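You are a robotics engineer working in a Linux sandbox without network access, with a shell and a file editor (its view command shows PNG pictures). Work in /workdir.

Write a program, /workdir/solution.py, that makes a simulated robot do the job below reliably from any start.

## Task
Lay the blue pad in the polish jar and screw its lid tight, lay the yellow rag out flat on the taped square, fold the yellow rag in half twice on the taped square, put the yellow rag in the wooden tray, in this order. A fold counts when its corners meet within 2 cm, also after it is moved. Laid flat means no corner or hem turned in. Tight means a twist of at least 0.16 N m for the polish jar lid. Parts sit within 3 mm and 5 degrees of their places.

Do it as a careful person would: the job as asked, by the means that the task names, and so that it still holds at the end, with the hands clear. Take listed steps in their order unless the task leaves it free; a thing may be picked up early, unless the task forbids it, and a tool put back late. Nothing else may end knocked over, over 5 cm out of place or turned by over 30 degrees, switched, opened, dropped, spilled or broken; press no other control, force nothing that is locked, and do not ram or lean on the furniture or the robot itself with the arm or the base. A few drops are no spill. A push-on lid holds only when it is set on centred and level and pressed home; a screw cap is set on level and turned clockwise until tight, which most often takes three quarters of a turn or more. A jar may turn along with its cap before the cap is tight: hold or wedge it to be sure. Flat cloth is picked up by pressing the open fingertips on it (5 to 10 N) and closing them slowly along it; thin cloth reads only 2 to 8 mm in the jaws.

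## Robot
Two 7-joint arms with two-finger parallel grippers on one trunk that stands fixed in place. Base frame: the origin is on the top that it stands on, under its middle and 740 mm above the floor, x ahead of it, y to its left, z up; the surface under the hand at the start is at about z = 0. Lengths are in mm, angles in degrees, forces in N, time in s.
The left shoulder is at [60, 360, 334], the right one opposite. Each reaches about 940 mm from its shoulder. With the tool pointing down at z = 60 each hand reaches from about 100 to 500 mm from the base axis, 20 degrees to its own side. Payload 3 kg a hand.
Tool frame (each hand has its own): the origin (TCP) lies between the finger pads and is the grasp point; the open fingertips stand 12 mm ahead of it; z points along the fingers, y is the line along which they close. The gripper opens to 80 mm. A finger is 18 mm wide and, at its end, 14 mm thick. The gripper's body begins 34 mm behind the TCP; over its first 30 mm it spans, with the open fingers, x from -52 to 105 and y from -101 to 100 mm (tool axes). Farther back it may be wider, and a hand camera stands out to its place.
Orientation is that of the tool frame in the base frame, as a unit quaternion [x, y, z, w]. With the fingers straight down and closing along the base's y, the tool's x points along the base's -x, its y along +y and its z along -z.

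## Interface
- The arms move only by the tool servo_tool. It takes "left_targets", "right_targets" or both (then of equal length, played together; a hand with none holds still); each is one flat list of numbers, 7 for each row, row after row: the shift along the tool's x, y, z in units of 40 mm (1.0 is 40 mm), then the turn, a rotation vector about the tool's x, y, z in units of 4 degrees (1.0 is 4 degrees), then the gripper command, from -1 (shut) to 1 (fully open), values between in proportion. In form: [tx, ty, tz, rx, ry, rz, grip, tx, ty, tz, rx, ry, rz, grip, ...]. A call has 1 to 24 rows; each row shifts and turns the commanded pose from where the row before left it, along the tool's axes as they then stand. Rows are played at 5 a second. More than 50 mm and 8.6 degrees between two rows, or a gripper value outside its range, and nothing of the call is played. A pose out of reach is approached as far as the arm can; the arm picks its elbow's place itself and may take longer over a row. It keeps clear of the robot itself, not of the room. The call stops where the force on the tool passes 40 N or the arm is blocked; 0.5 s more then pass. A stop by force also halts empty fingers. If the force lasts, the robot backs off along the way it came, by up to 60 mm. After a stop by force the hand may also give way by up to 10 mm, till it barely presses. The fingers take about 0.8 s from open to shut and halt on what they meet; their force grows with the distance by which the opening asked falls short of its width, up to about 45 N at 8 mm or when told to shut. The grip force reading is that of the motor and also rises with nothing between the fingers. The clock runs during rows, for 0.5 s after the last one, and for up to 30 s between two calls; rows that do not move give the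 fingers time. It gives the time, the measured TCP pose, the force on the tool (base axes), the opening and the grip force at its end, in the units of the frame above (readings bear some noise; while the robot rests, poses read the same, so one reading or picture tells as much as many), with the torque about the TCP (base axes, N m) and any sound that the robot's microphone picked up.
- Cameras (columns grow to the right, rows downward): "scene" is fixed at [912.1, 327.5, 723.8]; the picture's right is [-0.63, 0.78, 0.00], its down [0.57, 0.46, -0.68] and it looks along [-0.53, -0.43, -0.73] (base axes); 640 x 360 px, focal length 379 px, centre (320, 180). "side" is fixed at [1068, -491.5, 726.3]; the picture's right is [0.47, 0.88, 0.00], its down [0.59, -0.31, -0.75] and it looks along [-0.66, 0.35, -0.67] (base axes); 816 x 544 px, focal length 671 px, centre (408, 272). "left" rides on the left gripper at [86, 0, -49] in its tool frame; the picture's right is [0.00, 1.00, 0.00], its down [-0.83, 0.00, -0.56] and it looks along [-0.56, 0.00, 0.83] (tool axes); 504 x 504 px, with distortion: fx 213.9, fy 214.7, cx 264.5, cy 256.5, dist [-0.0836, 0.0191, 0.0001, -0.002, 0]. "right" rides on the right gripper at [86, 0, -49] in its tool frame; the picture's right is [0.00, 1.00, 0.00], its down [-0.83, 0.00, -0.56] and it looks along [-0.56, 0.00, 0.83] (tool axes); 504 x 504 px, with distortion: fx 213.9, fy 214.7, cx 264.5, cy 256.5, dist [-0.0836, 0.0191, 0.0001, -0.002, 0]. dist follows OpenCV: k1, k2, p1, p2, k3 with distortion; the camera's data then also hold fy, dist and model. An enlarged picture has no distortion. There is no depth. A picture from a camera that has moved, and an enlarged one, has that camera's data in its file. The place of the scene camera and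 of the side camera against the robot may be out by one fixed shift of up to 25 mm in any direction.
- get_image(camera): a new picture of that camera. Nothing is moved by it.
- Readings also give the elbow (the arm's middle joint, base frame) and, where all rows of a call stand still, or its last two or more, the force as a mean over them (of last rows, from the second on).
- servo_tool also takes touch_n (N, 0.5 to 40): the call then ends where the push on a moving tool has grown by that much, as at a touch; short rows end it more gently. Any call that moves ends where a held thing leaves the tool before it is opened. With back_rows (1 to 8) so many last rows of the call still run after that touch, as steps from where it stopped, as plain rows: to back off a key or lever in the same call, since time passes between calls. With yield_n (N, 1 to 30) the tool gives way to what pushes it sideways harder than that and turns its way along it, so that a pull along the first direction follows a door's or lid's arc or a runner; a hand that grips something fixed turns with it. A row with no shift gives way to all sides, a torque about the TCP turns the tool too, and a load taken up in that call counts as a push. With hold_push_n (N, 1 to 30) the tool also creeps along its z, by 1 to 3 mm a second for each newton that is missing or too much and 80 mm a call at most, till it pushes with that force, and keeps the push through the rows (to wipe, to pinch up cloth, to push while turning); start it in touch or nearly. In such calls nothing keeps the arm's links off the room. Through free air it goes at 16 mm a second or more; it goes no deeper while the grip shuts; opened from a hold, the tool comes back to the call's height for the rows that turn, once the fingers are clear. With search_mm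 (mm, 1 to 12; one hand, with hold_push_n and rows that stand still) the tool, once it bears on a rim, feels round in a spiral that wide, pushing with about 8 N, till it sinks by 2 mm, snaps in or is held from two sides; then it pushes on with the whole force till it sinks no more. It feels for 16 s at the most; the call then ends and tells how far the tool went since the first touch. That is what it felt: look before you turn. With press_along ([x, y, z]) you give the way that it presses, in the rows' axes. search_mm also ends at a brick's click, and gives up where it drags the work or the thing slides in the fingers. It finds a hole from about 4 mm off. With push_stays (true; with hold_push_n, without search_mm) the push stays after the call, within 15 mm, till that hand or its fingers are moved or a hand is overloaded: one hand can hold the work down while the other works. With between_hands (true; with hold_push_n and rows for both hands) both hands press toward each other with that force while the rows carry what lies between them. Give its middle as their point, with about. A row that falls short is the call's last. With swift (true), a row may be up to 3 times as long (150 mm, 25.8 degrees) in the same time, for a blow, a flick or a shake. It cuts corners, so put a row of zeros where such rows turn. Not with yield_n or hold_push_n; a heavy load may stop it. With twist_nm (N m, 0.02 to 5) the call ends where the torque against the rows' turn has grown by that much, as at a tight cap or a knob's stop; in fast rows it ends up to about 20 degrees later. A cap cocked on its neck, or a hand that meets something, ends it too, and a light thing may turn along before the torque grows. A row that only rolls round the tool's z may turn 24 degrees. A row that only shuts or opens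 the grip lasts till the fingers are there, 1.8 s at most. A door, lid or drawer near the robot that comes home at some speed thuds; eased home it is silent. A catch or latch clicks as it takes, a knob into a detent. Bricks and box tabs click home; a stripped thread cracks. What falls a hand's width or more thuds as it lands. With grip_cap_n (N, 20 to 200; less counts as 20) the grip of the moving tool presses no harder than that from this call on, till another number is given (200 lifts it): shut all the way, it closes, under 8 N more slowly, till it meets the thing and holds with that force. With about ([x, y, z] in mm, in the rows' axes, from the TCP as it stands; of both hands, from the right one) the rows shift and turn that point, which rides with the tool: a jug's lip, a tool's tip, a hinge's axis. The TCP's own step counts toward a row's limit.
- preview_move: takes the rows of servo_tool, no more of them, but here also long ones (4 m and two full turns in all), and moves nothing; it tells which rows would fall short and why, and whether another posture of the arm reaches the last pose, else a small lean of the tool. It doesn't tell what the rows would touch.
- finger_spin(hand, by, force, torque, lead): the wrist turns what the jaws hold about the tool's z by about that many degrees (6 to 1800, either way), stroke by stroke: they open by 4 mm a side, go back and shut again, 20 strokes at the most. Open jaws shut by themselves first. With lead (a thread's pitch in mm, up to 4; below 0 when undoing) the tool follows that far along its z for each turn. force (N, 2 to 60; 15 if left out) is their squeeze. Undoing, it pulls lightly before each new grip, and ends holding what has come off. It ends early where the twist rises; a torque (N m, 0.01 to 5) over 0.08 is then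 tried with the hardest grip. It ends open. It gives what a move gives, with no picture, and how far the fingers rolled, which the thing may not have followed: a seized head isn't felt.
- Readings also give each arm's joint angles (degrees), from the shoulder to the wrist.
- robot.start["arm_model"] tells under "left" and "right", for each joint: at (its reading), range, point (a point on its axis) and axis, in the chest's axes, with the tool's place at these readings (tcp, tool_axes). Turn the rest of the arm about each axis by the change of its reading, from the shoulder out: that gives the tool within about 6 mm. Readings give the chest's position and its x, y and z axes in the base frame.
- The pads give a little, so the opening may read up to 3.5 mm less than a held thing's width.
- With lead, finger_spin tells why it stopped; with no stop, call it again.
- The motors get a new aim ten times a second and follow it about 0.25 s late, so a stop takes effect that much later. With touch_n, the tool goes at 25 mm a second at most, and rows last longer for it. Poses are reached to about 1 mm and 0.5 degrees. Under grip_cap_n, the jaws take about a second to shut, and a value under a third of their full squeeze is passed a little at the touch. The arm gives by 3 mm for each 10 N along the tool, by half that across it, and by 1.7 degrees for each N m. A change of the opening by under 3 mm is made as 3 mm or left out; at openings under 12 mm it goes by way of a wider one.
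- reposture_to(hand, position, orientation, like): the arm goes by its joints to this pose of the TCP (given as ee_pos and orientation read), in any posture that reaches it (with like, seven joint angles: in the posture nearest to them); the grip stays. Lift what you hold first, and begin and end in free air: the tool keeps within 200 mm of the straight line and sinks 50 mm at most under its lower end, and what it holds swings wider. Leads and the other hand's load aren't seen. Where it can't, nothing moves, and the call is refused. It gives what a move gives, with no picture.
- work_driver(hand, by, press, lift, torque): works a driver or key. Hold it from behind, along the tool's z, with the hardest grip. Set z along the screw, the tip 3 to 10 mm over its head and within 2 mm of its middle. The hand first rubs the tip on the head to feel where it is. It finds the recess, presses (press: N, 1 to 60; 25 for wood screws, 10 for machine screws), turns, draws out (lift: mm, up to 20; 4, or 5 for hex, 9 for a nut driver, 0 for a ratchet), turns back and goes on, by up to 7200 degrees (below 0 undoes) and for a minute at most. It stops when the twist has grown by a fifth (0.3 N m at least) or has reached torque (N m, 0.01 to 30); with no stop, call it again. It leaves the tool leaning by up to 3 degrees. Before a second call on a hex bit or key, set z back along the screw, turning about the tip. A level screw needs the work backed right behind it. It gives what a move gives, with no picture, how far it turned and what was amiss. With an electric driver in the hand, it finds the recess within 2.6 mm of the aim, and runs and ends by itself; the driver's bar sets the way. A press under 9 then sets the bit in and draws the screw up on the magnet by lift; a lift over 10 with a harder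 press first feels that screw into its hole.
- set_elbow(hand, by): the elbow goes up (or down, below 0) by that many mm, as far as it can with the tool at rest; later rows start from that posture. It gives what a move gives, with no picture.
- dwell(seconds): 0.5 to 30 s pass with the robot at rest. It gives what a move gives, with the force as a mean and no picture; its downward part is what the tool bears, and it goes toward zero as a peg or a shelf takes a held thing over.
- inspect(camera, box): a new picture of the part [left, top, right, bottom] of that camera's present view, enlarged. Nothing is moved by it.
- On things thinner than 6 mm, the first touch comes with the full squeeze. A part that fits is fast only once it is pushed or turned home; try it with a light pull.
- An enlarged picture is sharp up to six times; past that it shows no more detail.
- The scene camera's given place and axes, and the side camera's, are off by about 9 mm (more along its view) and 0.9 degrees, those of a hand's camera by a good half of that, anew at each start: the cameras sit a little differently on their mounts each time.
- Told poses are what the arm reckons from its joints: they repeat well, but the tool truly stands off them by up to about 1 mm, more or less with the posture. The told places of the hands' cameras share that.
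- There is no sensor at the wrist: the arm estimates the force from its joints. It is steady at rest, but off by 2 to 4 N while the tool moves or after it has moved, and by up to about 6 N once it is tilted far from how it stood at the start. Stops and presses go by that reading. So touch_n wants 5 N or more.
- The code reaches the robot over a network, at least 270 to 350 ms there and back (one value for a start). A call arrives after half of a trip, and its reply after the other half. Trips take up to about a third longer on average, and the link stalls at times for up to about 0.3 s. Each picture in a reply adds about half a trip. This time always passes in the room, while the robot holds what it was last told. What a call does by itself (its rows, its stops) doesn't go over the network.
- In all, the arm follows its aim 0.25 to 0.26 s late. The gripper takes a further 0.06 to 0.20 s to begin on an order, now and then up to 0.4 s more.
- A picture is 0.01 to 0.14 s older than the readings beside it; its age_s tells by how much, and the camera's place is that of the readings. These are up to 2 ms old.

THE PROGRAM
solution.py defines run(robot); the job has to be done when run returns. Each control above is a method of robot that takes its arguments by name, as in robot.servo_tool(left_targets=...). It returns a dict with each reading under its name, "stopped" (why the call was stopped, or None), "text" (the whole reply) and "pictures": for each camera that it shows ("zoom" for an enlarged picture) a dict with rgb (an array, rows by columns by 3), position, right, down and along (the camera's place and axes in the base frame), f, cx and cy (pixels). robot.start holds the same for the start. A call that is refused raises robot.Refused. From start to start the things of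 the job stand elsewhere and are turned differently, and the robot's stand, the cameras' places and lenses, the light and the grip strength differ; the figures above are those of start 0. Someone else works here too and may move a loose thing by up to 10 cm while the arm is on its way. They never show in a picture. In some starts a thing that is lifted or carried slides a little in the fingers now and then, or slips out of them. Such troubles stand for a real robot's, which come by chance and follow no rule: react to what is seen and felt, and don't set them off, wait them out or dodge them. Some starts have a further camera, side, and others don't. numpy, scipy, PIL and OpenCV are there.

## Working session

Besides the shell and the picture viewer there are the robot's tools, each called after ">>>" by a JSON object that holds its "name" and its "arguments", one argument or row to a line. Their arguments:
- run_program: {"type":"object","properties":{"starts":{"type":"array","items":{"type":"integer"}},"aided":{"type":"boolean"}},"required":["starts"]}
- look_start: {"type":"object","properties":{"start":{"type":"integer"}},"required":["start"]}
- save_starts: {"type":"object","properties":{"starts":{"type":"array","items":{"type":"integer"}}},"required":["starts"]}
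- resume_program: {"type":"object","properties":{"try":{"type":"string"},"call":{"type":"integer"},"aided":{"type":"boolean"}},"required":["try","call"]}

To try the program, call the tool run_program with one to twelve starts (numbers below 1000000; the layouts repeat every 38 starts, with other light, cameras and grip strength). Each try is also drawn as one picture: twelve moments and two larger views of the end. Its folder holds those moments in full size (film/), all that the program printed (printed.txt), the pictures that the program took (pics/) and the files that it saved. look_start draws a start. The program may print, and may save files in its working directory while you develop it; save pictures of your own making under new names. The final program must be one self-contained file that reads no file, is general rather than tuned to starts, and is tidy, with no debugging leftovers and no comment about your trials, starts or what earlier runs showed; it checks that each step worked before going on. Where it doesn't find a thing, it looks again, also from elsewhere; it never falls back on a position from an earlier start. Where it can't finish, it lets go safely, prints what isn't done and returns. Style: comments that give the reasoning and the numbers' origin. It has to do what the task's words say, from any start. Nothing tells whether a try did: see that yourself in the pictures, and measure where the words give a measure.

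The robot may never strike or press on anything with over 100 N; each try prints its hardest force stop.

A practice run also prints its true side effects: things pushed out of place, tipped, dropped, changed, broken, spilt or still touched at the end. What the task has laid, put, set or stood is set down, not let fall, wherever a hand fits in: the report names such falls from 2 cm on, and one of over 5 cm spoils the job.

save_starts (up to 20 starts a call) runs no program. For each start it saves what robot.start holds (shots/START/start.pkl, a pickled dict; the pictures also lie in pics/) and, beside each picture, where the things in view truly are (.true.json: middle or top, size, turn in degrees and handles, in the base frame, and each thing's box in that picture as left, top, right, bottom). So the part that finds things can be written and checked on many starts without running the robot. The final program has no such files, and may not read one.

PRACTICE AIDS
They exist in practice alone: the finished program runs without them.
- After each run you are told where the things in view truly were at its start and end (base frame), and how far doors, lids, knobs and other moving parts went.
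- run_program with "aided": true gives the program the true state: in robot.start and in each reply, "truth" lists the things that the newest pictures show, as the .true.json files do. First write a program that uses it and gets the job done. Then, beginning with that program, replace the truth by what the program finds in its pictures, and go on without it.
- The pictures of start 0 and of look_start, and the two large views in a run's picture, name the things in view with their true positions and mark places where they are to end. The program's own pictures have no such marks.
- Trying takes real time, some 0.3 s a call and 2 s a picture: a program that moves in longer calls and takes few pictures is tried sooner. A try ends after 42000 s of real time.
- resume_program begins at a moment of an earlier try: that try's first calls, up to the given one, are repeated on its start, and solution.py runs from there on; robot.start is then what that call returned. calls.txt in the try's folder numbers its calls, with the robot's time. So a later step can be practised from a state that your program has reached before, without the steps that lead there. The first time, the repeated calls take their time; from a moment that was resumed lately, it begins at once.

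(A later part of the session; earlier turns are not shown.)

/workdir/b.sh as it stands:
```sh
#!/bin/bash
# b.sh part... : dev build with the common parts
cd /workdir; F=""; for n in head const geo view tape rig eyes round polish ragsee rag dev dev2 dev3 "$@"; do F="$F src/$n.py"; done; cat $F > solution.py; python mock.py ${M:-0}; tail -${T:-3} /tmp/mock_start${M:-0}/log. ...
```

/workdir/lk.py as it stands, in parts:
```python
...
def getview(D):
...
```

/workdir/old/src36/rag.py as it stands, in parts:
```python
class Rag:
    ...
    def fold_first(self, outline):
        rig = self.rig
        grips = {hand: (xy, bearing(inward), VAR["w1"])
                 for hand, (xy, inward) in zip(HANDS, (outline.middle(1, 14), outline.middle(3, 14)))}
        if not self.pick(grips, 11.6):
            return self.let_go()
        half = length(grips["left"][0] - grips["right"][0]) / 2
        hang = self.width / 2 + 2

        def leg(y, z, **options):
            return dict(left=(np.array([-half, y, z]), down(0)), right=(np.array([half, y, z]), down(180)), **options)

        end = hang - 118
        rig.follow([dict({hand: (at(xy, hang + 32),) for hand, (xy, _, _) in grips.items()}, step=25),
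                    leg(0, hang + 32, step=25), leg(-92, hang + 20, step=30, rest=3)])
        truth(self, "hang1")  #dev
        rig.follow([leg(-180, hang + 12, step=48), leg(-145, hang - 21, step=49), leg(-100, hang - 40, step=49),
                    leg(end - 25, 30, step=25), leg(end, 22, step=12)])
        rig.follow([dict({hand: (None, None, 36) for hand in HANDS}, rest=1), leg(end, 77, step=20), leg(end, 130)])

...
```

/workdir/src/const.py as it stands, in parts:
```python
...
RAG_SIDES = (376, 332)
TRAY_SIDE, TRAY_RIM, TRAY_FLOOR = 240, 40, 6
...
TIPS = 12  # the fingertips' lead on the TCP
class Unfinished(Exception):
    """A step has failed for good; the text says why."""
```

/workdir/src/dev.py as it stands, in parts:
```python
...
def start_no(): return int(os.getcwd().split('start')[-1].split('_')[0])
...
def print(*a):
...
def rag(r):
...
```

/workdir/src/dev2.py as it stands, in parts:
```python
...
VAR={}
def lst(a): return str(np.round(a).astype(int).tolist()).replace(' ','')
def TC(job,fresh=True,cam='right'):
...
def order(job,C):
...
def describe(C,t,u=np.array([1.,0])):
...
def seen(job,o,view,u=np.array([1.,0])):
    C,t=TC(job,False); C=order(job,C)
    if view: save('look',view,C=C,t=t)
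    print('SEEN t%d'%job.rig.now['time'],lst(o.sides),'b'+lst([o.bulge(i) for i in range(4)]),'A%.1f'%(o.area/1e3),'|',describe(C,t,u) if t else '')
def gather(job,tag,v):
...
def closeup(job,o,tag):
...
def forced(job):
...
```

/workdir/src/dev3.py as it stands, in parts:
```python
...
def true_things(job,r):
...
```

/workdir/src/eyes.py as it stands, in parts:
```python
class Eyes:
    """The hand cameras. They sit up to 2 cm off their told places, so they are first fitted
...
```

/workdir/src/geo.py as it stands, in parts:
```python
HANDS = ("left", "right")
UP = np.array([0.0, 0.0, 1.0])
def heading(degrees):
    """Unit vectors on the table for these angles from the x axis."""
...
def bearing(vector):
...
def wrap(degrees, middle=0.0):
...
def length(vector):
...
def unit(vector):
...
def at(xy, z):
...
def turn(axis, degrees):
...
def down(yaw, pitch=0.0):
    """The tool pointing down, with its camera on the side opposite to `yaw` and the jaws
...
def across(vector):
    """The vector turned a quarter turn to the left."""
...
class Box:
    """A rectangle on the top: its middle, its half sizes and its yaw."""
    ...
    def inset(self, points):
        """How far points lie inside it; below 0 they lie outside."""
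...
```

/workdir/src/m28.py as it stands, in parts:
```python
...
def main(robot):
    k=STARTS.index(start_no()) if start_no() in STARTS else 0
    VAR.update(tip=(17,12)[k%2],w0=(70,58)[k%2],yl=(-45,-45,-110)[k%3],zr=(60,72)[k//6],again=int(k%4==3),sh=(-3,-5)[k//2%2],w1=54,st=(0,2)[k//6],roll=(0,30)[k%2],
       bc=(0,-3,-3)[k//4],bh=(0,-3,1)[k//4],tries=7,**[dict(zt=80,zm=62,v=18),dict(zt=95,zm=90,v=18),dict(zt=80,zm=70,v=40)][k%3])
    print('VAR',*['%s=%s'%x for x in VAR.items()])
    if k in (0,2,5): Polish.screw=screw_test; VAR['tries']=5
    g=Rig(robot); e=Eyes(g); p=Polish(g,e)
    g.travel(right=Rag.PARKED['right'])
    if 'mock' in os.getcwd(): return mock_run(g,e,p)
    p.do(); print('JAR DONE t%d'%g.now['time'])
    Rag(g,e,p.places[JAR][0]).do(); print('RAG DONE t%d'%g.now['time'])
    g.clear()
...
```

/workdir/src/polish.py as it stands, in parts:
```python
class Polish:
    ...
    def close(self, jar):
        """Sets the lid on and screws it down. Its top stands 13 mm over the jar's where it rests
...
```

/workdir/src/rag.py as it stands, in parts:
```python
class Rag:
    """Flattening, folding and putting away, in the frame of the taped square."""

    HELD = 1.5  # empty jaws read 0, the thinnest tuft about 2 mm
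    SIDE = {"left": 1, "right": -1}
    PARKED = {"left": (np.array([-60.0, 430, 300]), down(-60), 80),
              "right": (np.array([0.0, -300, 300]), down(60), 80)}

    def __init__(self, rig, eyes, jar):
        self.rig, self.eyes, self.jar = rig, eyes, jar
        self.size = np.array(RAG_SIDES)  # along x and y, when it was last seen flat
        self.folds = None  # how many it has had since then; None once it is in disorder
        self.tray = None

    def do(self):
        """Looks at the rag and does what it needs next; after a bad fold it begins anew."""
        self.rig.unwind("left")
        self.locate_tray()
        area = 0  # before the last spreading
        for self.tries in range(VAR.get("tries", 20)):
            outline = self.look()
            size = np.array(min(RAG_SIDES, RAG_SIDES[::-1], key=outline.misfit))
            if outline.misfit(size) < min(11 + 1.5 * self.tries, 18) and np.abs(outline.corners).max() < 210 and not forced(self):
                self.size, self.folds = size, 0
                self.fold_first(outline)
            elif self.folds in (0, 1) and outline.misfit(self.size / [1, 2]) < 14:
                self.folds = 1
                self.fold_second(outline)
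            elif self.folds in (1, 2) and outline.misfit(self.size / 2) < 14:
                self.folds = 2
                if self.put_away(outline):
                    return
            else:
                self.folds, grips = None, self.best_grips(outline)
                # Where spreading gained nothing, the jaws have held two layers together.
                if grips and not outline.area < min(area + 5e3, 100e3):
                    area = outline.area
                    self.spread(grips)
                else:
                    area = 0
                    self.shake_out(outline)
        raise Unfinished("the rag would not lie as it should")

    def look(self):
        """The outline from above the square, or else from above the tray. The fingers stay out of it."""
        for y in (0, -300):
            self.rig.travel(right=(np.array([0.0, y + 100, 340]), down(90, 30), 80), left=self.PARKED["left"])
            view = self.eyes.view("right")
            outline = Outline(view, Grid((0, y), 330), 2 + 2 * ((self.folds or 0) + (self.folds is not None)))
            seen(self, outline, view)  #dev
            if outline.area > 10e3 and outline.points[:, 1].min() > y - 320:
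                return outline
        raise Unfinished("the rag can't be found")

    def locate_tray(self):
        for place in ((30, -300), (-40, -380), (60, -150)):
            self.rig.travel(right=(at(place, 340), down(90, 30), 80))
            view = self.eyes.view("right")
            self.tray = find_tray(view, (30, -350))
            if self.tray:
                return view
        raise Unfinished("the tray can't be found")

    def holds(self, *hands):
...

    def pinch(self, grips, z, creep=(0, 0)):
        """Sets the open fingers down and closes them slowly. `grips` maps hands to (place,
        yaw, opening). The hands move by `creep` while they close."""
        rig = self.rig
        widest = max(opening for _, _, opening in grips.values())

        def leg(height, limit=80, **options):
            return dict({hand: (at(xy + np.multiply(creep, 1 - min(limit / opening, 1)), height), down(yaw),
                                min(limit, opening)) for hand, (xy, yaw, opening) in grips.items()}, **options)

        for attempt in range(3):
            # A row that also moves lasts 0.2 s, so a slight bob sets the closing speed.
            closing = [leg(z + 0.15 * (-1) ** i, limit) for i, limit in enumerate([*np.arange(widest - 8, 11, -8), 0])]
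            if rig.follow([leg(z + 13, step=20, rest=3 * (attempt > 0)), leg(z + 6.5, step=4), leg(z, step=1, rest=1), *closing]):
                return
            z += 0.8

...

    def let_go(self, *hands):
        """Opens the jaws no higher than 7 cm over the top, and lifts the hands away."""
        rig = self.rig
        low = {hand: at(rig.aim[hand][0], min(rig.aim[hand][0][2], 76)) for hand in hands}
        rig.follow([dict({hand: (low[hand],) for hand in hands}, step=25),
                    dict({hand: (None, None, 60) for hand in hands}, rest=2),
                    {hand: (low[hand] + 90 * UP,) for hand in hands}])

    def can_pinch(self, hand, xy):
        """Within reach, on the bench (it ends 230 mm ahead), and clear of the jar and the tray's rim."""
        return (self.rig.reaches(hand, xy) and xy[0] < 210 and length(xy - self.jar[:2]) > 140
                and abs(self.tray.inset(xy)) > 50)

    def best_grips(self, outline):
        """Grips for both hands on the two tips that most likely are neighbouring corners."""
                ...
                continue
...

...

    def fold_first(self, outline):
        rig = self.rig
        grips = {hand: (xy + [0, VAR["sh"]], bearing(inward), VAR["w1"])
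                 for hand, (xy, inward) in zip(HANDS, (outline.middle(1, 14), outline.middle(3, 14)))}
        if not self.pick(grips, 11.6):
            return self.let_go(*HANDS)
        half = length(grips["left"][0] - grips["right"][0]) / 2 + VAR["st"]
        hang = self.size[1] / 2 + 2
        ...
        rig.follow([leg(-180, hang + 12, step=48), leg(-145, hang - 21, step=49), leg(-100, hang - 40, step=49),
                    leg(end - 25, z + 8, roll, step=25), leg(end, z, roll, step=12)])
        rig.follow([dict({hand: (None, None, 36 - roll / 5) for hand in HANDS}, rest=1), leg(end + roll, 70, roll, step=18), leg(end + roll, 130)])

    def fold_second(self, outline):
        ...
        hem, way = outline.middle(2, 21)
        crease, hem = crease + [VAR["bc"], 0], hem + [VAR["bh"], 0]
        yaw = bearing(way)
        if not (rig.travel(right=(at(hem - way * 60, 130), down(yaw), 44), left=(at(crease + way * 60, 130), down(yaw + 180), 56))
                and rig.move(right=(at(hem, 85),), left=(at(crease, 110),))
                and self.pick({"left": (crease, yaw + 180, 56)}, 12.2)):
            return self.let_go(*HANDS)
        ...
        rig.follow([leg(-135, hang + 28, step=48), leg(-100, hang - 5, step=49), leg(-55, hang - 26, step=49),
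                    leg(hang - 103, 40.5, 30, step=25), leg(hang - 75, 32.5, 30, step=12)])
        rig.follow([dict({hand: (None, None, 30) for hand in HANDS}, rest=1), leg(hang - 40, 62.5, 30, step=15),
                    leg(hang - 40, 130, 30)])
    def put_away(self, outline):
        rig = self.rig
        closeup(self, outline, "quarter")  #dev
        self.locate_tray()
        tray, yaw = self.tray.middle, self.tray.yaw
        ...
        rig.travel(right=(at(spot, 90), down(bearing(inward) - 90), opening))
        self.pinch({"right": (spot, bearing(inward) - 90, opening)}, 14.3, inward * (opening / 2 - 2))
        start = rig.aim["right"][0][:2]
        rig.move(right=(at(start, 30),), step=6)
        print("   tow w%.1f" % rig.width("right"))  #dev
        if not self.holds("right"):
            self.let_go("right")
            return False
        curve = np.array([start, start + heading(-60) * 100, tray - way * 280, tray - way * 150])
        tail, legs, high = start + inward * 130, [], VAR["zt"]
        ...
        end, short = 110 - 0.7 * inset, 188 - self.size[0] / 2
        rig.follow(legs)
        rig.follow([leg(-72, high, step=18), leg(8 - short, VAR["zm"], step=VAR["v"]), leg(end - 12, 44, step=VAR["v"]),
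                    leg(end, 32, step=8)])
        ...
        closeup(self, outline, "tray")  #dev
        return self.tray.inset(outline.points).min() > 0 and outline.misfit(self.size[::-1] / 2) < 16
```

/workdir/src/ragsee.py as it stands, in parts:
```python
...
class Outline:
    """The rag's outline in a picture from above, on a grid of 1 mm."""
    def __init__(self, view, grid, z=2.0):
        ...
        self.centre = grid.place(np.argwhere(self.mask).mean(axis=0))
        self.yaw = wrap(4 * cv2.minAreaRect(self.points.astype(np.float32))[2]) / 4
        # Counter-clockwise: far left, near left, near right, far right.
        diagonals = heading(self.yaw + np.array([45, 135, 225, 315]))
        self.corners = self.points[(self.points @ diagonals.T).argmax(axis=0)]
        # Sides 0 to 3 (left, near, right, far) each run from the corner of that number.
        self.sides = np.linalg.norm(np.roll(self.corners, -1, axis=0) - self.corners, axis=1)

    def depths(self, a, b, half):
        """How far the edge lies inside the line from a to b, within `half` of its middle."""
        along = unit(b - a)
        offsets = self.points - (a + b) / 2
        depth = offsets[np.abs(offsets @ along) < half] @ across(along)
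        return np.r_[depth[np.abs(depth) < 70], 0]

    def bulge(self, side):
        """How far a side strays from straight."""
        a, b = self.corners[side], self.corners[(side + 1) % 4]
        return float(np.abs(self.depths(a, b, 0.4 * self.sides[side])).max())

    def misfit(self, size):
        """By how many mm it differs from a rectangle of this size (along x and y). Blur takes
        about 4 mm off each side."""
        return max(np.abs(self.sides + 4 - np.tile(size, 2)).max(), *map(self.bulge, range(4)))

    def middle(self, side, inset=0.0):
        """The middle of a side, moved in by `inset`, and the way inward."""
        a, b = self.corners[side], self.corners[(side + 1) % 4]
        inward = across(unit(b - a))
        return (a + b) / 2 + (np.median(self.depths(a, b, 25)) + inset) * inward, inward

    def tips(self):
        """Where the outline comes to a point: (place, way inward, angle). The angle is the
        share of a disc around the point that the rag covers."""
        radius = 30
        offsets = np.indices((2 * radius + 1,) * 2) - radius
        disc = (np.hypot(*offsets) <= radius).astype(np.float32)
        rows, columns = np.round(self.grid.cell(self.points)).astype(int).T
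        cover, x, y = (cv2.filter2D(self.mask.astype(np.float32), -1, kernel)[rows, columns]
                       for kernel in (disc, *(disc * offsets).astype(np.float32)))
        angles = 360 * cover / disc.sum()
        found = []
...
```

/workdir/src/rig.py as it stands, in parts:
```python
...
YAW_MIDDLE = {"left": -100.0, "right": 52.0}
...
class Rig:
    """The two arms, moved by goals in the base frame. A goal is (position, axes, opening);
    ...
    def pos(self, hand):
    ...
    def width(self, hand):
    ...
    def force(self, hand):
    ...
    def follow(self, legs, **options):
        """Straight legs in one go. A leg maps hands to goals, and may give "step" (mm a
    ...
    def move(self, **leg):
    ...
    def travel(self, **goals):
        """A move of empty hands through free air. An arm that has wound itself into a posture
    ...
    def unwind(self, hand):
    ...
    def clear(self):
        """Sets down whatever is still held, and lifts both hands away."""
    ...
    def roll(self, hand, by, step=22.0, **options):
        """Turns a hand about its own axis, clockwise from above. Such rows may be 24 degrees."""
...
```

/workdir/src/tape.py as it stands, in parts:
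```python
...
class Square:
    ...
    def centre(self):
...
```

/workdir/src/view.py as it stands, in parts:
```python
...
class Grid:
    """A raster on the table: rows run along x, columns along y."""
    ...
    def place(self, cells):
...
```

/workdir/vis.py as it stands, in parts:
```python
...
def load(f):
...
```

View /tmp/a.png

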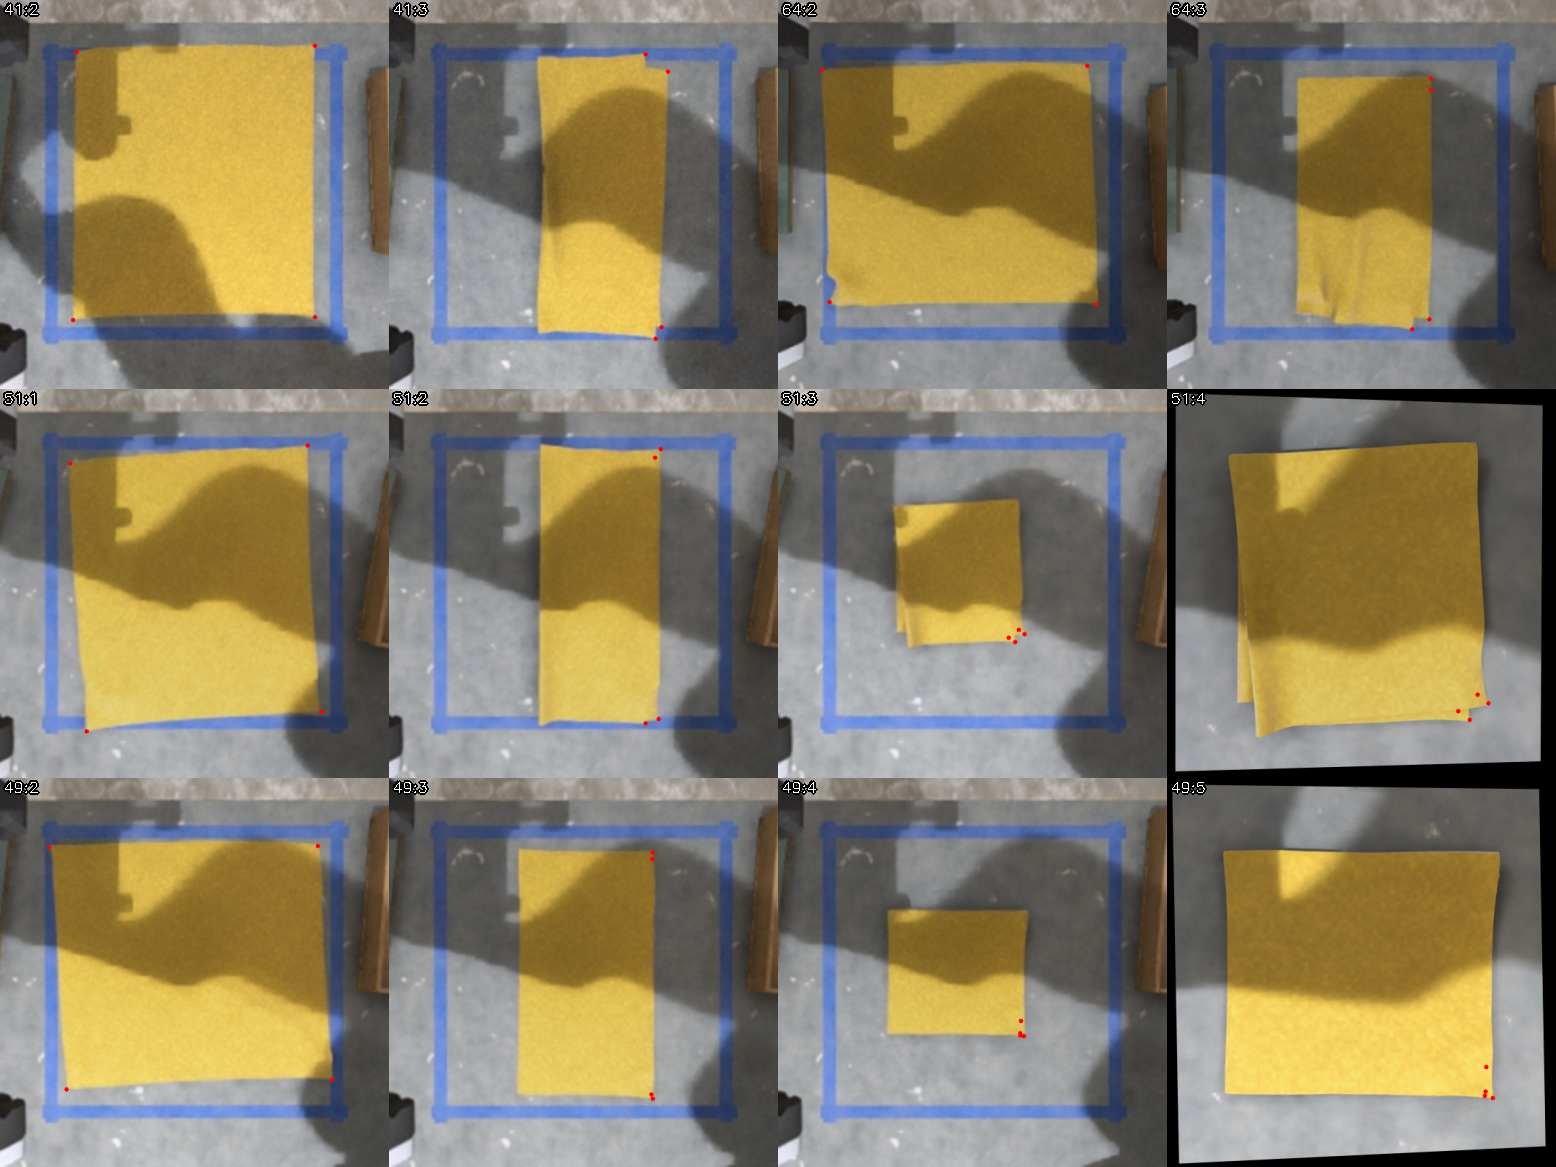

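```bash
cd /workdir && ls runs | sed 's/_start.*//' | uniq -c | tr '\n' ' ' | tr -s ' '; echo; for r in $(ls runs | sed 's/_start.*//' | uniq); do d=$(ls -d runs/${r}_start* | head -1); echo "$r: $(grep -oE '^def [a-z_0-9]+' $d/solution.py | tail -7 | cut -c5- | tr '\n' ' ')"; done | cut -c1-130; sed -n 1,60p src/e7.py | cut -c1-190
```

```text
 1 003 6 004 12 005 1 006 12 007 12 008 1 009 12 010 1 011 1 012 1 013 3 014 12 015 12 016 12 017 12 018 12 019 12 020 12 021 12 022 12 023 12 024 1 025 1 026 12 027 12 028 4 029 12 030 12 031 12 032 12 033 12 034 12 035 12 036 12 037 
003: rz rot down run 
004: rz rot down start_no rag run 
005: down start_no print rag ragp pinch run 
006: down start_no print rag ragp txt run 
007: start_no print rag ragp pinch look run 
008: rag ragp thing tr txt view run 
009: rot down start_no print rag ragp run 
010: pinch look ang unit sweep spread run 
011: rot down start_no print rag ragp run 
012: rot down start_no print rag ragp run 
013: rot down start_no print rag ragp run 
014: rot down start_no print rag ragp run 
015: show pinch look spread lay release run 
016: show pinch look spread lay release run 
017: pinch look spread lay release run main 
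018: lay release flatten fold1 run trial main 
019: flatten fold1 run roll pinch2 corners main 
020: flatten fold1 run stage pinch3 lay2 main 
021: run stage pinch3 lay2 flatten2 fold main 
022: stage pinch3 lay2 flatten2 fold pinch4 main 
023: stage pinch3 lay2 flatten2 fold pinch4 main 
024: stage pinch3 lay2 flatten2 fold pinch4 main 
025: lay2 flatten2 fold pinch4 go fold2 main 
026: lay2 flatten2 fold pinch4 go fold2 main 
027: fold pinch4 go rel fold2 carry main 
028: pinch4 go rel fold2 carry carry2 main 
029: pinch4 go rel fold2 carry carry2 main 
030: carry2 corners offs closeup layfold fold2b main 
031: closeup layfold fold2b fold2c drag carry3 main 
032: layfold fold2b layfold2 fold2d tube tow main 
033: tow fold fold2e at2 campose jarpics main 
034: fold2e at2 campose jarpics flatten3 fold main 
035: truth formula gather true_tray closeup run main 
036: closeup run true_things f1 keep state main 
037: f1 keep state rel screw_test main mock_run 
def pinch(g,goals,w,z=13.3,n=6,over=70):
    g.go(**{h:([*xy,over],yaw,w) for h,(xy,yaw) in goals.items()})
    paths={}
    for h,(xy,yaw) in goals.items():
        P=lambda dz,w:(np.array([*xy,z+dz]),down(yaw),w/40-1)
        paths[h]=[P(37,w),P(19,w),P(9,w),P(4,w),P(1.2,w),P(0,w),P(0,w)]+[P(0.06*(-1)**k,x) for k,x in enumerate(np.linspace(w,12,n)[1:])]+[P(0,0)]
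    g.play(paths); g.show('pinch')
    for k in range(3):
        if not g.r['stopped']: break
        g.play({h:[(g.pos(h),g.R(h),-1)] for h in goals}); g.show('again')
def look(g,tag):
    g.go(right=([470,-140,330],0,80,30),left=([450,230,330],-45,80))
    r=g.call('get_image',camera='right'); print(tag,ragp(r)); return rag(r)
def ang(u): return float(np.degrees(np.arctan2(u[1],u[0])))
def unit(u): return u/np.linalg.norm(u)
def sweep(g,base,pts,step=20):
    # base: hand->xy ; pts: list of (dxy,z)
    paths={h:[] for h in base}
    for h in base:
        p0=g.pos(h); R=g.R(h); R=down(g.yaw(h))
        prev=None
        for d,z in pts:
            p=np.array([*(base[h]+d),z])
            ref=np.array([*d,z])
            n=max(1,int(np.ceil((np.linalg.norm(ref-prev) if prev is not None else 0)/step))) if prev is not None else int(np.ceil(max(np.linalg.norm(np.array([*(base[k]+d),z])-g.pos(k)) for
            paths[h]+=[(p0+(p-p0)*t,R,-1) for t in np.arange(1,n+1)/n]; p0=p; prev=ref
    g.play(paths)
def spread(t):
    C=np.array(t['own_corners']); return [round(float(np.linalg.norm(C[i]-C[j]))) for i in range(4) for j in range(i)]
def run(robot):
    g=Rig(robot); s=start_no()
    k=[0,1,2,3,4,5,6,7,8,10,13,14].index(s)
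    zr,out,sep=[(35,0,280),(50,0,280),(25,10,280),(35,10,270)][k%4]
    c=np.array([334,-226.]); d=np.array([1,1])/2**.5
    g.go(left=([500,60,250],-90),right=([400,-260,250],30))
    pinch(g,{'right':(c+25*d,45),'left':([484,-48],-160)},60)
    g.go(right=(g.pos('right')+[15,0,50],),left=(g.pos('left')+[0,0,50],),step=25)
    g.go(right=([600,-265,370],45),left=([600,-15,370],-45),step=35)
    both=lambda x,z,e=0,**k: g.go(right=([x,-130-sep/2-e,z],),left=([x,-130+sep/2+e,z],),**k)
    both(600,370,step=10); both(690,350,step=30,hold=2); both(655,300,step=25); both(360,zr+20,step=30); both(335,zr,step=10); g.show('lay')
    g.go(right=(g.pos('right')+[0,-out,0],None,60),left=(g.pos('left')+[0,out,0],None,60),hold=3)
    g.go(right=(g.pos('right')+[40,0,70],),left=(g.pos('left')+[0,0,70],))
    t=look(g,'FLAT')
    if not t or t['lies_open']<0.8: return
    C=np.array(t['own_corners'])[:,:2]
    n=(C[2]+C[3])/2; f=(C[0]+C[1])/2; u=unit(f-n); v=np.array([-u[1],u[0]]); a=ang(u)
    n=n+15*u; f=f-15*u
    g.go(right=([*(f-[0,60]),200],a+180),left=([*(n+[0,100]),200],a))
    pinch(g,{'right':(f,a+180),'left':(n,a)},60,n=[6,4,3][k%3])
    B={'right':f,'left':n}
    dy=lambda y:v*(y-n[1])
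    sweep(g,B,[(0*v,100),(0*v,205),(dy(-320),205),(dy(-320),180)]); g.show('hang'); print(ragp(g.call('get_image',camera='side')))
    prof=[[(-240,145),(-90,25),(-56,20)],[(-270,155),(-110,25),(-56,25)],[(-56,20)]][k//4]
    sweep(g,B,[(dy(-320),180)]+[(dy(y),z) for y,z in prof]); g.show('lay')
    g.go(right=(None,None,40),left=(None,None,40))
    g.go(right=(g.pos('right')+[0,0,70],),left=(g.pos('left')+[0,0,70],))
    g.go(right=([600,-300,250],90),left=([400,100,250],-45))
    t=look(g,'FOLD1'); print(t['corners'],spread(t))
    C=np.array(t['own_corners'])[:,:2]
    n=(C[2]+C[3])/2; f=(C[0]+C[1])/2; u=unit(f-n); v=np.array([-u[1],u[0]]); a=ang(v)
```

```bash
cd /workdir && mkdir -p old/src37 && cp src/{rag,ragsee,rig,polish,dev2}.py old/src37/ && python - <<'E'
import re
s=open('src/ragsee.py').read()
a=s.index("        self.yaw = wrap(4 *"); b=s.index("    def tips(self):")
new='''        self.yaw = wrap(4 * cv2.minAreaRect(self.points.astype(np.float32))[2]) / 4
        # Counter-clockwise: far left, near left, near right, far right. Sides 0 to 3 (left, near,
        # right, far) each run from the corner of that number.
        diagonals = heading(self.yaw + np.array([45, 135, 225, 315]))
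        self.corners = self.points[(self.points @ diagonals.T).argmax(axis=0)]
        # Where lines fitted to the sides meet, a curled or blurred corner would lie if it were flat.
        lines = [self.line(side) for side in range(4)]
        meets = np.array([np.cross(lines[side - 1], lines[side]) for side in range(4)])
        if np.abs(meets[:, 2]).min() > 0.9:
            self.corners = meets[:, :2] / meets[:, 2:]
        self.sides = np.linalg.norm(np.roll(self.corners, -1, axis=0) - self.corners, axis=1)

    def edge(self, a, b, share=0.8):
        """The outline's points by the middle part of the line from a to b, and how far inside it they lie."""
        along, offsets = unit(b - a), self.points - (a + b) / 2
        depths = offsets @ across(along)
        near = (np.abs(offsets @ along) < share * length(b - a) / 2) & (np.abs(depths) < 70)
        return (self.points[near], depths[near]) if near.sum() > 1 else (np.array([a, b]), np.zeros(2))

    def line(self, side):
        points, _ = self.edge(self.corners[side], self.corners[(side + 1) % 4])
        way, point = cv2.fitLine(points.astype(np.float32), cv2.DIST_L1, 0, 0.01, 0.01).reshape(2, 2)
        return np.r_[across(way), -across(way) @ point]

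    def strays(self):
        """How far the outline strays from its four straight sides."""
        corners = self.corners.astype(np.float32)
        return max(abs(cv2.pointPolygonTest(corners, point, True)) for point in self.points[::2].tolist())

    def misfit(self, size):
        """By how many mm it differs from a rectangle of this size (along x and y)."""
        return max(np.abs(self.sides - np.tile(size, 2)).max(), self.strays())

    def middle(self, side, inset=0.0):
        """The middle of a side, moved in by `inset`, and the way inward."""
        a, b = self.corners[side], self.corners[(side + 1) % 4]
        inward = across(unit(b - a))
        return (a + b) / 2 + (np.median(self.edge(a, b, 0.15)[1]) + inset) * inward, inward

'''
open('src/ragsee.py','w').write(s[:a]+new+s[b:])
E
cat > t_out.py <<'E'
import sys,glob,pickle
from lk import *
for f in sorted(glob.glob(f'runs/{sys.argv[1]}_start*/look*_look.pkl')):
    D=pickle.load(open(f,'rb')); C=D['C']
    if C is None: continue
    o=Outline(getview(D),Grid((0,0),330),2 if D['t']['lies_open']>.7 else 4)
    if o.strays()>22: continue
    d=[length(C[i]-C[j]) for i,j in((1,2),(2,3),(3,0),(0,1))]
    print(f[14:16],f[-11:-9],np.round(o.sides).astype(int),'s%.0f A%.1f'%(o.strays(),o.area/1e3),'|',np.round(d).astype(int),np.round(C[:,2]).astype(int),int(D['t']['top_z']),D['t']['lies_open'], np.round(o.corners.mean(0)-C.mean(0)[:2]) if D['t']['lies_open']>.9 else '')
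E
python t_out.py 037
```

```text
38 03 [249 398  48 318] s20 A54.9 | [186 137 269 325] [1 2 1 2] 41 0.45 
39 01 [371 328 363 334] s11 A121.3 | [370 314 371 331] [ 1  1 11  1] 18 0.97 [ 4. -1.]
39 02 [340 367 328 370] s6 A123.7 | [329 371 328 373] [1 5 3 3] 11 0.99 [ 3. -2.]
39 03 [337 186 335 186] s4 A63.4 | [332   8 330   7] [3 1 5 8] 15 0.52 
40 02 [272 378 360 369] s20 A115.2 | [372 217 352 329] [1 1 5 6] 27 0.92 [-19.   9.]
40 03 [273 377 360 370] s20 A115.3 | [372 217 352 329] [1 1 5 6] 27 0.92 [-19.   9.]
41 01 [362 329 373 329] s7 A121.7 | [365 329 376 331] [ 1  1 11  4] 14 0.98 [2. 2.]
41 02 [372 333 372 329] s7 A124.0 | [371 334 377 331] [1 1 5 3] 9 1.0 [4. 1.]
41 03 [372 163 384 173] s16 A64.2 | [371  21 377  39] [ 1  1  4 11] 17 0.53 
42 02 [375 332 375 335] s4 A125.8 | [378 334 374 337] [2 2 1 1] 5 1.0 [3. 1.]
42 04 [273 376 288 376] s20 A106.4 | [326 307 376 253] [ 2  2 10  1] 24 0.84 
42 05 [262 376 298 371] s16 A104.7 | [329 310 374 227] [2 3 6 1] 20 0.82 
42 06 [236 367 302 346] s15 A95.3 | [325 298 353 223] [2 3 3 9] 22 0.75 
45 02 [336 367 331 371] s6 A123.9 | [334 372 330 371] [2 4 3 1] 7 1.0 [ 3. -3.]
45 03 [376 331 371 334] s6 A124.9 | [372 334 376 333] [1 1 1 2] 6 1.0 [ 2. -0.]
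45 04 [374 168 371 168] s4 A63.3 | [373   5 377  10] [2 1 4 6] 12 0.53 
46 01 [366 327 367 331] s6 A120.9 | [365 330 375 331] [1 1 4 1] 10 0.98 [3. 1.]
46 02 [372 168 368 166] s5 A62.4 | [373   6 377  10] [3 1 2 3] 12 0.53 
46 03 [193 167 190 170] s2 A32.8 | [11  4 11 12] [1 3 5 6] 19 0.26 
47 01 [371 327 369 331] s6 A122.5 | [370 331 374 330] [1 1 8 2] 10 0.98 [3. 2.]
47 02 [374 333 372 333] s5 A124.8 | [373 332 374 332] [ 1  1 10  3] 11 1.0 [3. 1.]
47 03 [373 335 369 336] s6 A124.6 | [372 332 370 332] [1 1 6 3] 12 1.0 [2. 2.]
47 04 [375 334 371 333] s5 A124.8 | [373 333 373 332] [1 1 3 2] 10 1.0 [3. 1.]
47 05 [328 365 335 372] s7 A122.3 | [328 356 331 374] [1 5 1 1] 12 0.98 [ 4. -5.]
47 06 [328 364 334 368] s18 A120.8 | [316 344 332 364] [1 2 1 1] 16 0.97 [ 2. -2.]
49 02 [338 369 326 368] s5 A122.9 | [336 369 325 372] [1 7 1 3] 8 0.98 [ 5. -1.]
49 03 [336 186 338 184] s3 A63.3 | [336   6 332   9] [3 1 1 4] 10 0.51 
49 04 [173 187 170 190] s3 A32.8 | [ 3  6 21 17] [1 2 3 8] 19 0.25 
51 01 [369 325 366 330] s8 A120.9 | [371 326 371 332] [1 1 7 1] 9 0.98 [3. 4.]
51 02 [372 165 371 166] s7 A62.1 | [370  19 375  13] [3 1 1 1] 19 0.52 
51 03 [193 173 196 172] s13 A33.5 | [10 18 10 18] [1 3 4 1] 31 0.27 
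64 01 [349 329 372 329] s16 A119.4 | [359 316 376 328] [ 1  1 17  1] 18 0.96 [4. 4.]
64 02 [329 371 335 370] s11 A123.1 | [321 372 332 368] [1 3 1 1] 15 0.98 [ 2. -3.]
64 03 [332 186 349 185] s14 A62.7 | [333  28 334  16] [3 1 7 2] 19 0.5 
70 01 [373 330 372 330] s9 A123.5 | [367 331 378 330] [1 1 1 4] 6 0.99 [ 2. -1.]
70 02 [332 370 335 372] s5 A124.3 | [334 371 332 372] [1 1 4 1] 7 0.99 [ 4. -3.]
70 03 [337 187 334 186] s2 A63.0 | [336   4 329   9] [3 1 1 3] 8 0.51 
70 04 [171 186 169 189] s3 A32.3 | [ 2  4 20 20] [1 1 2 6] 20 0.26 
```

```bash
cd /workdir && python - <<'E'
s=open('src/rag.py').read()
def sub(a,b,new):
    global s
    i=s.index(a); j=s.index(b,i) if b else len(s)
    s=s[:i]+new+s[j:]
s=s.replace("HELD = 1.5  # empty jaws read 0, the thinnest tuft about 2 mm","HELD = 0.8  # empty jaws read 0, the thinnest tuft 1.3 mm")
sub("        self.tray = None\n","    def look(self):",'''        self.tray = None
        self.handled = []  # where the jaws last let go of it, or failed to get it

    def do(self):
        """Looks at the rag and does what it needs next; after a bad fold it begins anew."""
        self.rig.unwind("left")
        self.locate_tray()
        area, stalls = 0, 0
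        for self.tries in range(VAR.get("tries", 20)):
            if self.rig.now["time"] > VAR["tmax"]: return  #dev
            outline = self.look()
            size = np.array(min(RAG_SIDES, RAG_SIDES[::-1], key=outline.misfit))
            if outline.misfit(size) < min(8 + stalls, 14) and np.abs(outline.corners).max() < 212 and not forced(self):
                self.size, self.folds, area, stalls = size, 0, 0, 0
                self.fold_first(outline)
            elif self.folds in (0, 1) and outline.misfit(self.size / [1, 2]) < 12:
                self.folds = 1
                self.fold_second(outline)
            elif self.folds in (1, 2) and outline.misfit(self.size / 2) < 12 and not ruin(self):
                self.folds = 2
                if self.put_away(outline) and not VAR.get("cycle"):
                    return
            else:
                # Two grips would hold the layers of a fold together, and so they do wherever
                # spreading has gained nothing twice.
                stalls += outline.area < area + 5e3
                folded = self.folds is not None and outline.area < 75e3
                grips = None if folded or (stalls > 1 and outline.area < 95e3) else self.best_grips(outline)
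                self.folds, area = None, outline.area
                if grips:
                    self.spread(grips)
                else:
                    area, stalls = 0, 0
                    self.shake_out(outline, folded)
        raise Unfinished("the rag would not lie as it should")

''')
sub("    def pinch(self","    def let_go(",'''    def hover(self, grips, z):
        """Brings the hands over their grips, one after the other so that the arms don't cross."""
        for hand in ("right", "left"):
            if hand in grips:
                xy, yaw, opening = grips[hand]
                if not self.rig.travel(**{hand: (at(xy, z), down(yaw), opening)}):
                    return False
        return True

    def pinch(self, grips, press, creep=(0, 0), fixed=None):
        """Feels for the top with open fingers, sets them `press` mm under it, and closes them slowly.
        `grips` maps hands to (place, yaw, opening). The hands move by `creep` while they close."""
        rig = self.rig
        widest = max(opening for _, _, opening in grips.values())
        level = {hand: TIPS + TRAY_FLOOR * (self.tray.inset(xy) > 0) + 5 * (fixed is not None) for hand, (xy, _, _) in grips.items()}

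        def leg(height, limit=80, **options):
            return dict({hand: (at(xy + np.multiply(creep, 1 - min(limit / opening, 1)), level[hand] + height), down(yaw),
                                min(limit, opening)) for hand, (xy, yaw, opening) in grips.items()}, **options)

        rig.follow([leg(48), leg(14, step=20), leg(7, step=4), leg(-1.5, step=2, rest=2)])
        felt = {hand: rig.pos(hand)[2] for hand in grips}
        note = " ".join("%s z%.1f F%d" % (h[0], felt[h], rig.force(h)[2]) for h in grips)  #dev
        level = felt if fixed is None else {hand: fixed + press for hand in grips}
        for attempt in range(3):
            # A row that also moves lasts 0.2 s, so a slight bob sets the closing speed.
            closing = [leg(0.15 * (-1) ** i - press, limit) for i, limit in enumerate([*np.arange(widest - 8, 11, -8), 0])]
            if rig.follow([leg(6, rest=3)] * (attempt > 0) + [leg(-press, step=2, rest=1), *closing]):
                break
            press -= 0.8
        note += " >" + " ".join("%.1f F%d" % (rig.pos(h)[2], rig.force(h)[2]) for h in grips)  #dev
        rig.follow([dict({hand: (rig.aim[hand][0] + 8 * UP, None, 0) for hand in grips}, step=2.5)])
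        print("   pinch", note, *["w%.1f" % rig.width(h) for h in grips])  #dev

    def pick(self, grips, press, deeper=0):
        """Pinches; a hand that comes up empty tries again, pressing harder and `deeper` mm farther in."""
        if not self.hover(grips, 110):
            return False
        for attempt in range(3):
            self.pinch(grips, press)
            grips = {hand: (xy + deeper * heading(yaw), yaw, opening)
                     for hand, (xy, yaw, opening) in grips.items() if not self.holds(hand)}
            if not grips:
                return True
            self.rig.follow([dict({hand: (self.rig.aim[hand][0] + 20 * UP, None, grips[hand][2]) for hand in grips}, rest=2)])
            press = max(press + 0.7, 1.5)
        return False

''')
s=s.replace('''        low = {hand: at(rig.aim[hand][0], min(rig.aim[hand][0][2], 76)) for hand in hands}
''','''        low = {hand: at(rig.aim[hand][0], min(rig.aim[hand][0][2], 76)) for hand in hands}
        self.handled = [place[:2] for place in low.values()]
''')
s=s.replace("xy[0] < 210 and","xy[0] < 218 and")
sub("    def best_grips(","    def fold_first(",'''    def wear(self, xy):
        """A corner that was just in the jaws is often curled, so another one is better."""
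        return 30 * any(length(xy - place) < 70 for place in self.handled)

    def best_grips(self, outline):
        """Grips for both hands on the two tips that most likely are corners, best of all neighbouring ones."""
        best = (np.inf, None)
        print("  tips", *[lst([*t[0], bearing(t[1]), t[2]]) for t in outline.tips()])  #dev
        for left, right in itertools.permutations(outline.tips(), 2):
            grips = {hand: (tip + 12 * inward, wrap(bearing(inward), YAW_MIDDLE[hand]), VAR["w0"])
                     for hand, (tip, inward, _) in zip(HANDS, (left, right))}
            apart, span = grips["left"][0] - grips["right"][0], length(left[0] - right[0])
            # The hands work side by side, or the left one behind the right one.
            if (length(apart) < 190 or apart[1] < (-50 if apart[0] < -250 else 140)
                    or not all(self.can_pinch(hand, xy) and self.tray.inset(xy) < 0 and abs(yaw - YAW_MIDDLE[hand]) < 160
                               for hand, (xy, yaw, _) in grips.items())):
                continue
            cost = sum(max(angle, 90) + self.wear(tip) for tip, _, angle in (left, right)) - 0.3 * min(span, min(RAG_SIDES))
            if span > max(RAG_SIDES) + 15:
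                cost += 30 + outline.area / 1e3  # a diagonal: of use only on a narrow heap
            elif np.abs(outline.edge(left[0], right[0])[1]).max() < 20:
                cost -= max(40 - 1.5 * min(abs(span - side) for side in RAG_SIDES), 0)
            if cost < best[0]:
                best = (cost, grips)
        return best[1]

    def spread(self, grips):
        """Lifts the rag by two corners, draws it taut, hangs it over the bench's far edge so that
        its hem can't turn under, and draws it in from there."""
        rig = self.rig
        print("  grips", *[lst([*g[0], g[1]]) for g in grips.values()])  #dev
        if not self.pick(grips, VAR["p0"], 13):
            return self.let_go(*HANDS)
        middle, apart = (grips["left"][0] + grips["right"][0]) / 2, grips["left"][0] - grips["right"][0]
        half = min(length(apart) / 2 - 5, 205)
        yaws = {"left": -45, "right": 45}

        def leg(x, z, lean=0, pitch=0, **options):
            return dict({hand: (np.array([x, side * half, z]), turn((0, 1, 0), -lean) @ down(yaws[hand], pitch))
                         for hand, side in self.SIDE.items()}, **options)

        midway = {hand: (at((middle + [120, 0]) / 2 + side * half * heading((wrap(bearing(apart), 90) + 90) / 2), 220),
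                         down((grips[hand][1] + yaws[hand]) / 2)) for hand, side in self.SIDE.items()}
        lifted = rig.follow([dict({hand: (rig.aim[hand][0] + 50 * UP,) for hand in HANDS}, step=25),
                             dict(midway, step=35), leg(120, 370, step=35, rest=1)])
        for limit in (188, 212):
            if lifted and self.holds(*HANDS) and half < limit:
                step, half = max((limit - half) / 23, 2), limit
                if not rig.follow([leg(120, 370, step=step)], touch_n=8):
                    break
        note = "%d F%d w%.1f %.1f" % (length(rig.pos("left") - rig.pos("right")), (rig.force("right") - rig.force("left"))[1] / 2, rig.width("left"), rig.width("right"))  #dev
        if not (lifted and self.holds(*HANDS)):
            print("  taut", note, "LOST")  #dev
            return self.trail("right" if self.holds("right") else "left")
        half = length(rig.pos("left") - rig.pos("right")) / 2 - VAR["slack"]
        # Taut, the grips on a short side are up to 335 mm apart and those on a long one 345 or more.
        hanging = RAG_SIDES[int(340 < 2 * (half + VAR["slack"]) < 400)]
        zr = 66
        end, low = 8 - hanging / 2 + 0.6 * (zr - 15), hanging - 76
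        rig.follow([leg(120, 370), leg(270, 370, 25, step=30, rest=2), leg(270, low, 25, step=25, rest=1),
                    leg(160, low - 10, step=25), leg(end + 22, zr + 20, 0, 28, step=30), leg(end, zr, 0, 28, step=10)])
        print("  taut", note, "> %.1f %.1f" % (rig.width("left"), rig.width("right")))  #dev
        self.let_go(*HANDS)

    def shake_out(self, outline, folded):
        """Lifts the rag by its top layer near one tip, or by its middle, so that it falls open."""
        # The loose corners of a fold lie to the near right; the other tips are creases.
        tips = sorted(outline.tips(), key=lambda tip: tip[0].sum() if folded else max(tip[2], 90) + self.wear(tip[0]))
        for xy, inward in [(tip + 36 * inward, inward) for tip, inward, _ in tips] + [(outline.centre, (1, 0))]:
            for hand in HANDS[::-1]:
                if self.can_pinch(hand, xy):
                    print("  shake", hand, lst(xy))  #dev
                    yaw = wrap(2 * bearing(inward), 2 * YAW_MIDDLE[hand]) / 2
                    if hand == "left":
                        self.rig.travel(right=self.PARKED["right"])
                    if self.pick({hand: (xy, yaw, 44)}, 1):
                        return self.trail(hand)
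                    self.let_go(hand)
                    break

    def trail(self, hand):
        """Draws the rag, which hangs from one hand, in over the bench's far edge. Its lowest
        point, which is a corner, then lies free at the far end."""
        rig, side = self.rig, self.SIDE[hand]
        other = HANDS[hand == "left"]
        rig.move(**{other: (None, None, 80)})
        rig.travel(**{other: self.PARKED[other]})
        axes = down(-45 * side)
        rig.follow([{hand: (at(rig.aim[hand][0], max(rig.aim[hand][0][2], 250)),), "step": 30},
                    {hand: (np.array([120.0, 100 * side, 400]), axes), "step": 30},
                    {hand: (np.array([275.0, 130 * side, 370]), turn((0, 1, 0), -25) @ axes), "step": 30, "rest": 3},
                    {hand: (np.array([120.0, 30 + 80 * side, 290]), axes), "step": 30},
                    {hand: (np.array([-250.0, 90, 50]), down(-15, 20)), "step": 30}])
        print("  trail w%.1f" % rig.width(hand))  #dev
        self.let_go(hand)
        self.handled = []

''')
s=s.replace('''{hand: (xy + [0, VAR["sh"]], bearing(inward), VAR["w1"])''','''{hand: (xy, bearing(inward), VAR["w1"])''')
s=s.replace("if not self.pick(grips, 11.6):",'if not self.pick(grips, VAR["p1"]):')
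s=s.replace(' / 2 + VAR["st"]',' / 2')
s=s.replace('''                    leg(end - 25, z + 8, roll, step=25), leg(end, z, roll, step=12)])
''','''                    leg(end - 25, z + 8, roll, step=25), leg(end + VAR["d1"], z, roll, step=12)])
        end += VAR["d1"]
''')
s=s.replace('''        crease, hem = crease + [VAR["bc"], 0], hem + [VAR["bh"], 0]
''','')
s=s.replace("(crease, yaw + 180, 56)}, 12.2))",'(crease, yaw + 180, 56)}, VAR["p2"]))')
s=s.replace('''leg(hang - 75, 32.5, 30, step=12)])
''','''leg(hang - 75 + VAR["d2"], 32.5, 30, step=12)])
        hang += VAR["d2"]
''')
s=s.replace('''        self.pinch({"right": (spot, bearing(inward) - 90, opening)}, 14.3, inward * (opening / 2 - 2))''','''        self.pinch({"right": (spot, bearing(inward) - 90, opening)}, 0, inward * (opening / 2 - 2), 14.3)''')
s=s.replace('''        print("   tow w%.1f" % rig.width("right"))  #dev
''','')
s=s.replace("start + heading(-60) * 100","at(start, 0)[:2] + heading(-60 - 0.3 * max(start[0] - 90, 0)) * 100")
s=s.replace('''        rig.follow(legs)
''','''        rig.follow(legs[:5])  #dev
        print("   towed", quick(self, rig.yaw("right") - 90))  #dev
        legs = legs[5:]  #dev
        rig.follow(legs)
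''')
s=s.replace("        closeup(self, outline, \"quarter\")  #dev\n","")
s=s.replace("        return self.tray.inset(outline.points)","        self.folds = 2\n        return self.tray.inset(outline.points)")
open('src/rag.py','w').write(s)
d=open('src/dev2.py').read()
d=d.replace("'b'+lst([o.bulge(i) for i in range(4)])","'s%d'%o.strays()")
d=d.replace("def run(robot):",'''def quick(job,yaw):
    C,t=TC(job); C=order(job,C)
    return describe(C,t,heading(yaw)) if t else ''
def ruin(job):
    # after the tray, or when told, the good fold is undone to practise the recovery
    return job.look_y<0
def run(robot):''')
d=d.replace("    C,t=TC(job,False); C=order(job,C)\n    if view:","    C,t=TC(job,False); C=order(job,C); job.look_y=-1 if o.centre[1]<-220 else 0\n    if view:")
open('src/dev2.py','w').write(d)
E
cat > src/m29.py <<'E'
STARTS=[38,39,40,41,42,45,46,47,49,51,64,70]
def main(robot):
    k=STARTS.index(start_no()) if start_no() in STARTS else 0
    VAR.update(w0=(56,46)[k//6],p0=(-.5,0,1)[k%3],slack=(2,4)[k%2],w1=(54,62)[k//2%2],p1=(1,2)[k//6],p2=1.5,roll=(0,30)[k%2],d1=(0,45,45)[k//4],d2=(60,0,60)[k//4],
       tries=30,tmax=620,cycle=1,zt=80,zm=(62,70)[k%2],v=(18,40)[k%2])
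    print('VAR',*['%s=%s'%x for x in VAR.items()])
    g=Rig(robot); e=Eyes(g)
    if 'mock' in os.getcwd(): return mock_run(g,e)
    T=true_things(type('J',(),dict(rig=g)),robot.start)
    Rag(g,e,T['jar'][0]).do(); print('RAG DONE t%d'%g.now['time'])
def mock_run(g,e):
    r=Rag(g,e,at((0,300),63)); r.tries=0; r.tray=Box((30,-350),120,5); globals()['find_tray']=lambda *a:Box((30,-350),120,5)
    o=r.look(); r.spread(r.best_grips(o)); r.shake_out(o,True); r.fold_first(o); r.fold_second(o); r.put_away(o); VAR['tries']=2
    try: r.do()
    except Unfinished as x: print(x)
    g.clear(); print('END')
E
T=25 ./b.sh m29; sed -n '/def fold_first/,/def put_away/p' src/rag.py | grep -n VAR | cut -c1-150
```

```text
mock ok 11 calls 11 s
VAR w0=56 p0=-0.5 slack=2 w1=54 p1=1 p2=1.5 roll=0 d1=0 d2=60 tries=30 tmax=620 cycle=1 zt=80 zm=62 v=18
SEEN t11 [332,364,332,364] s1 A121.7 | H far[0,-5] near[0,-5] top 62
  tips [-166,182,-45,94] [166,181,-136,98] [165,-182,133,99] [-165,-182,47,99]
Traceback (most recent call last):
  File "solution.py", line 1333, in run
    try: main(robot)
         ~~~~^^^^^^^
  File "solution.py", line 1362, in main
    if 'mock' in os.getcwd(): return mock_run(g,e)
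                                     ~~~~~~~~^^^^^
  File "solution.py", line 1367, in mock_run
    o=r.look(); r.spread(r.best_grips(o)); r.shake_out(o,True); r.fold_first(o); r.fold_second(o); r.put_away(o); VAR['tries']=2
                ~~~~~~~~^^^^^^^^^^^^^^^^^
  File "solution.py", line 1096, in spread
    print("  grips", *[lst([*g[0], g[1]]) for g in grips.values()])  #dev
                                                   ^^^^^^^^^^^^
AttributeError: 'NoneType' object has no attribute 'values'

3:        grips = {hand: (xy, bearing(inward), VAR["w1"])
5:        if not self.pick(grips, VAR["p1"]):
14:        end, roll = hang - 118, VAR["roll"]
19:                    leg(end - 25, z + 8, roll, step=25), leg(end + VAR["d1"], z, roll, step=12)])
20:        end += VAR["d1"]
30:                and self.pick({"left": (crease, yaw + 180, 56)}, VAR["p2"])):
56:                    leg(hang - 103, 40.5, 30, step=25), leg(hang - 75 + VAR["d2"], 32.5, 30, step=12)])
57:        hang += VAR["d2"]
```

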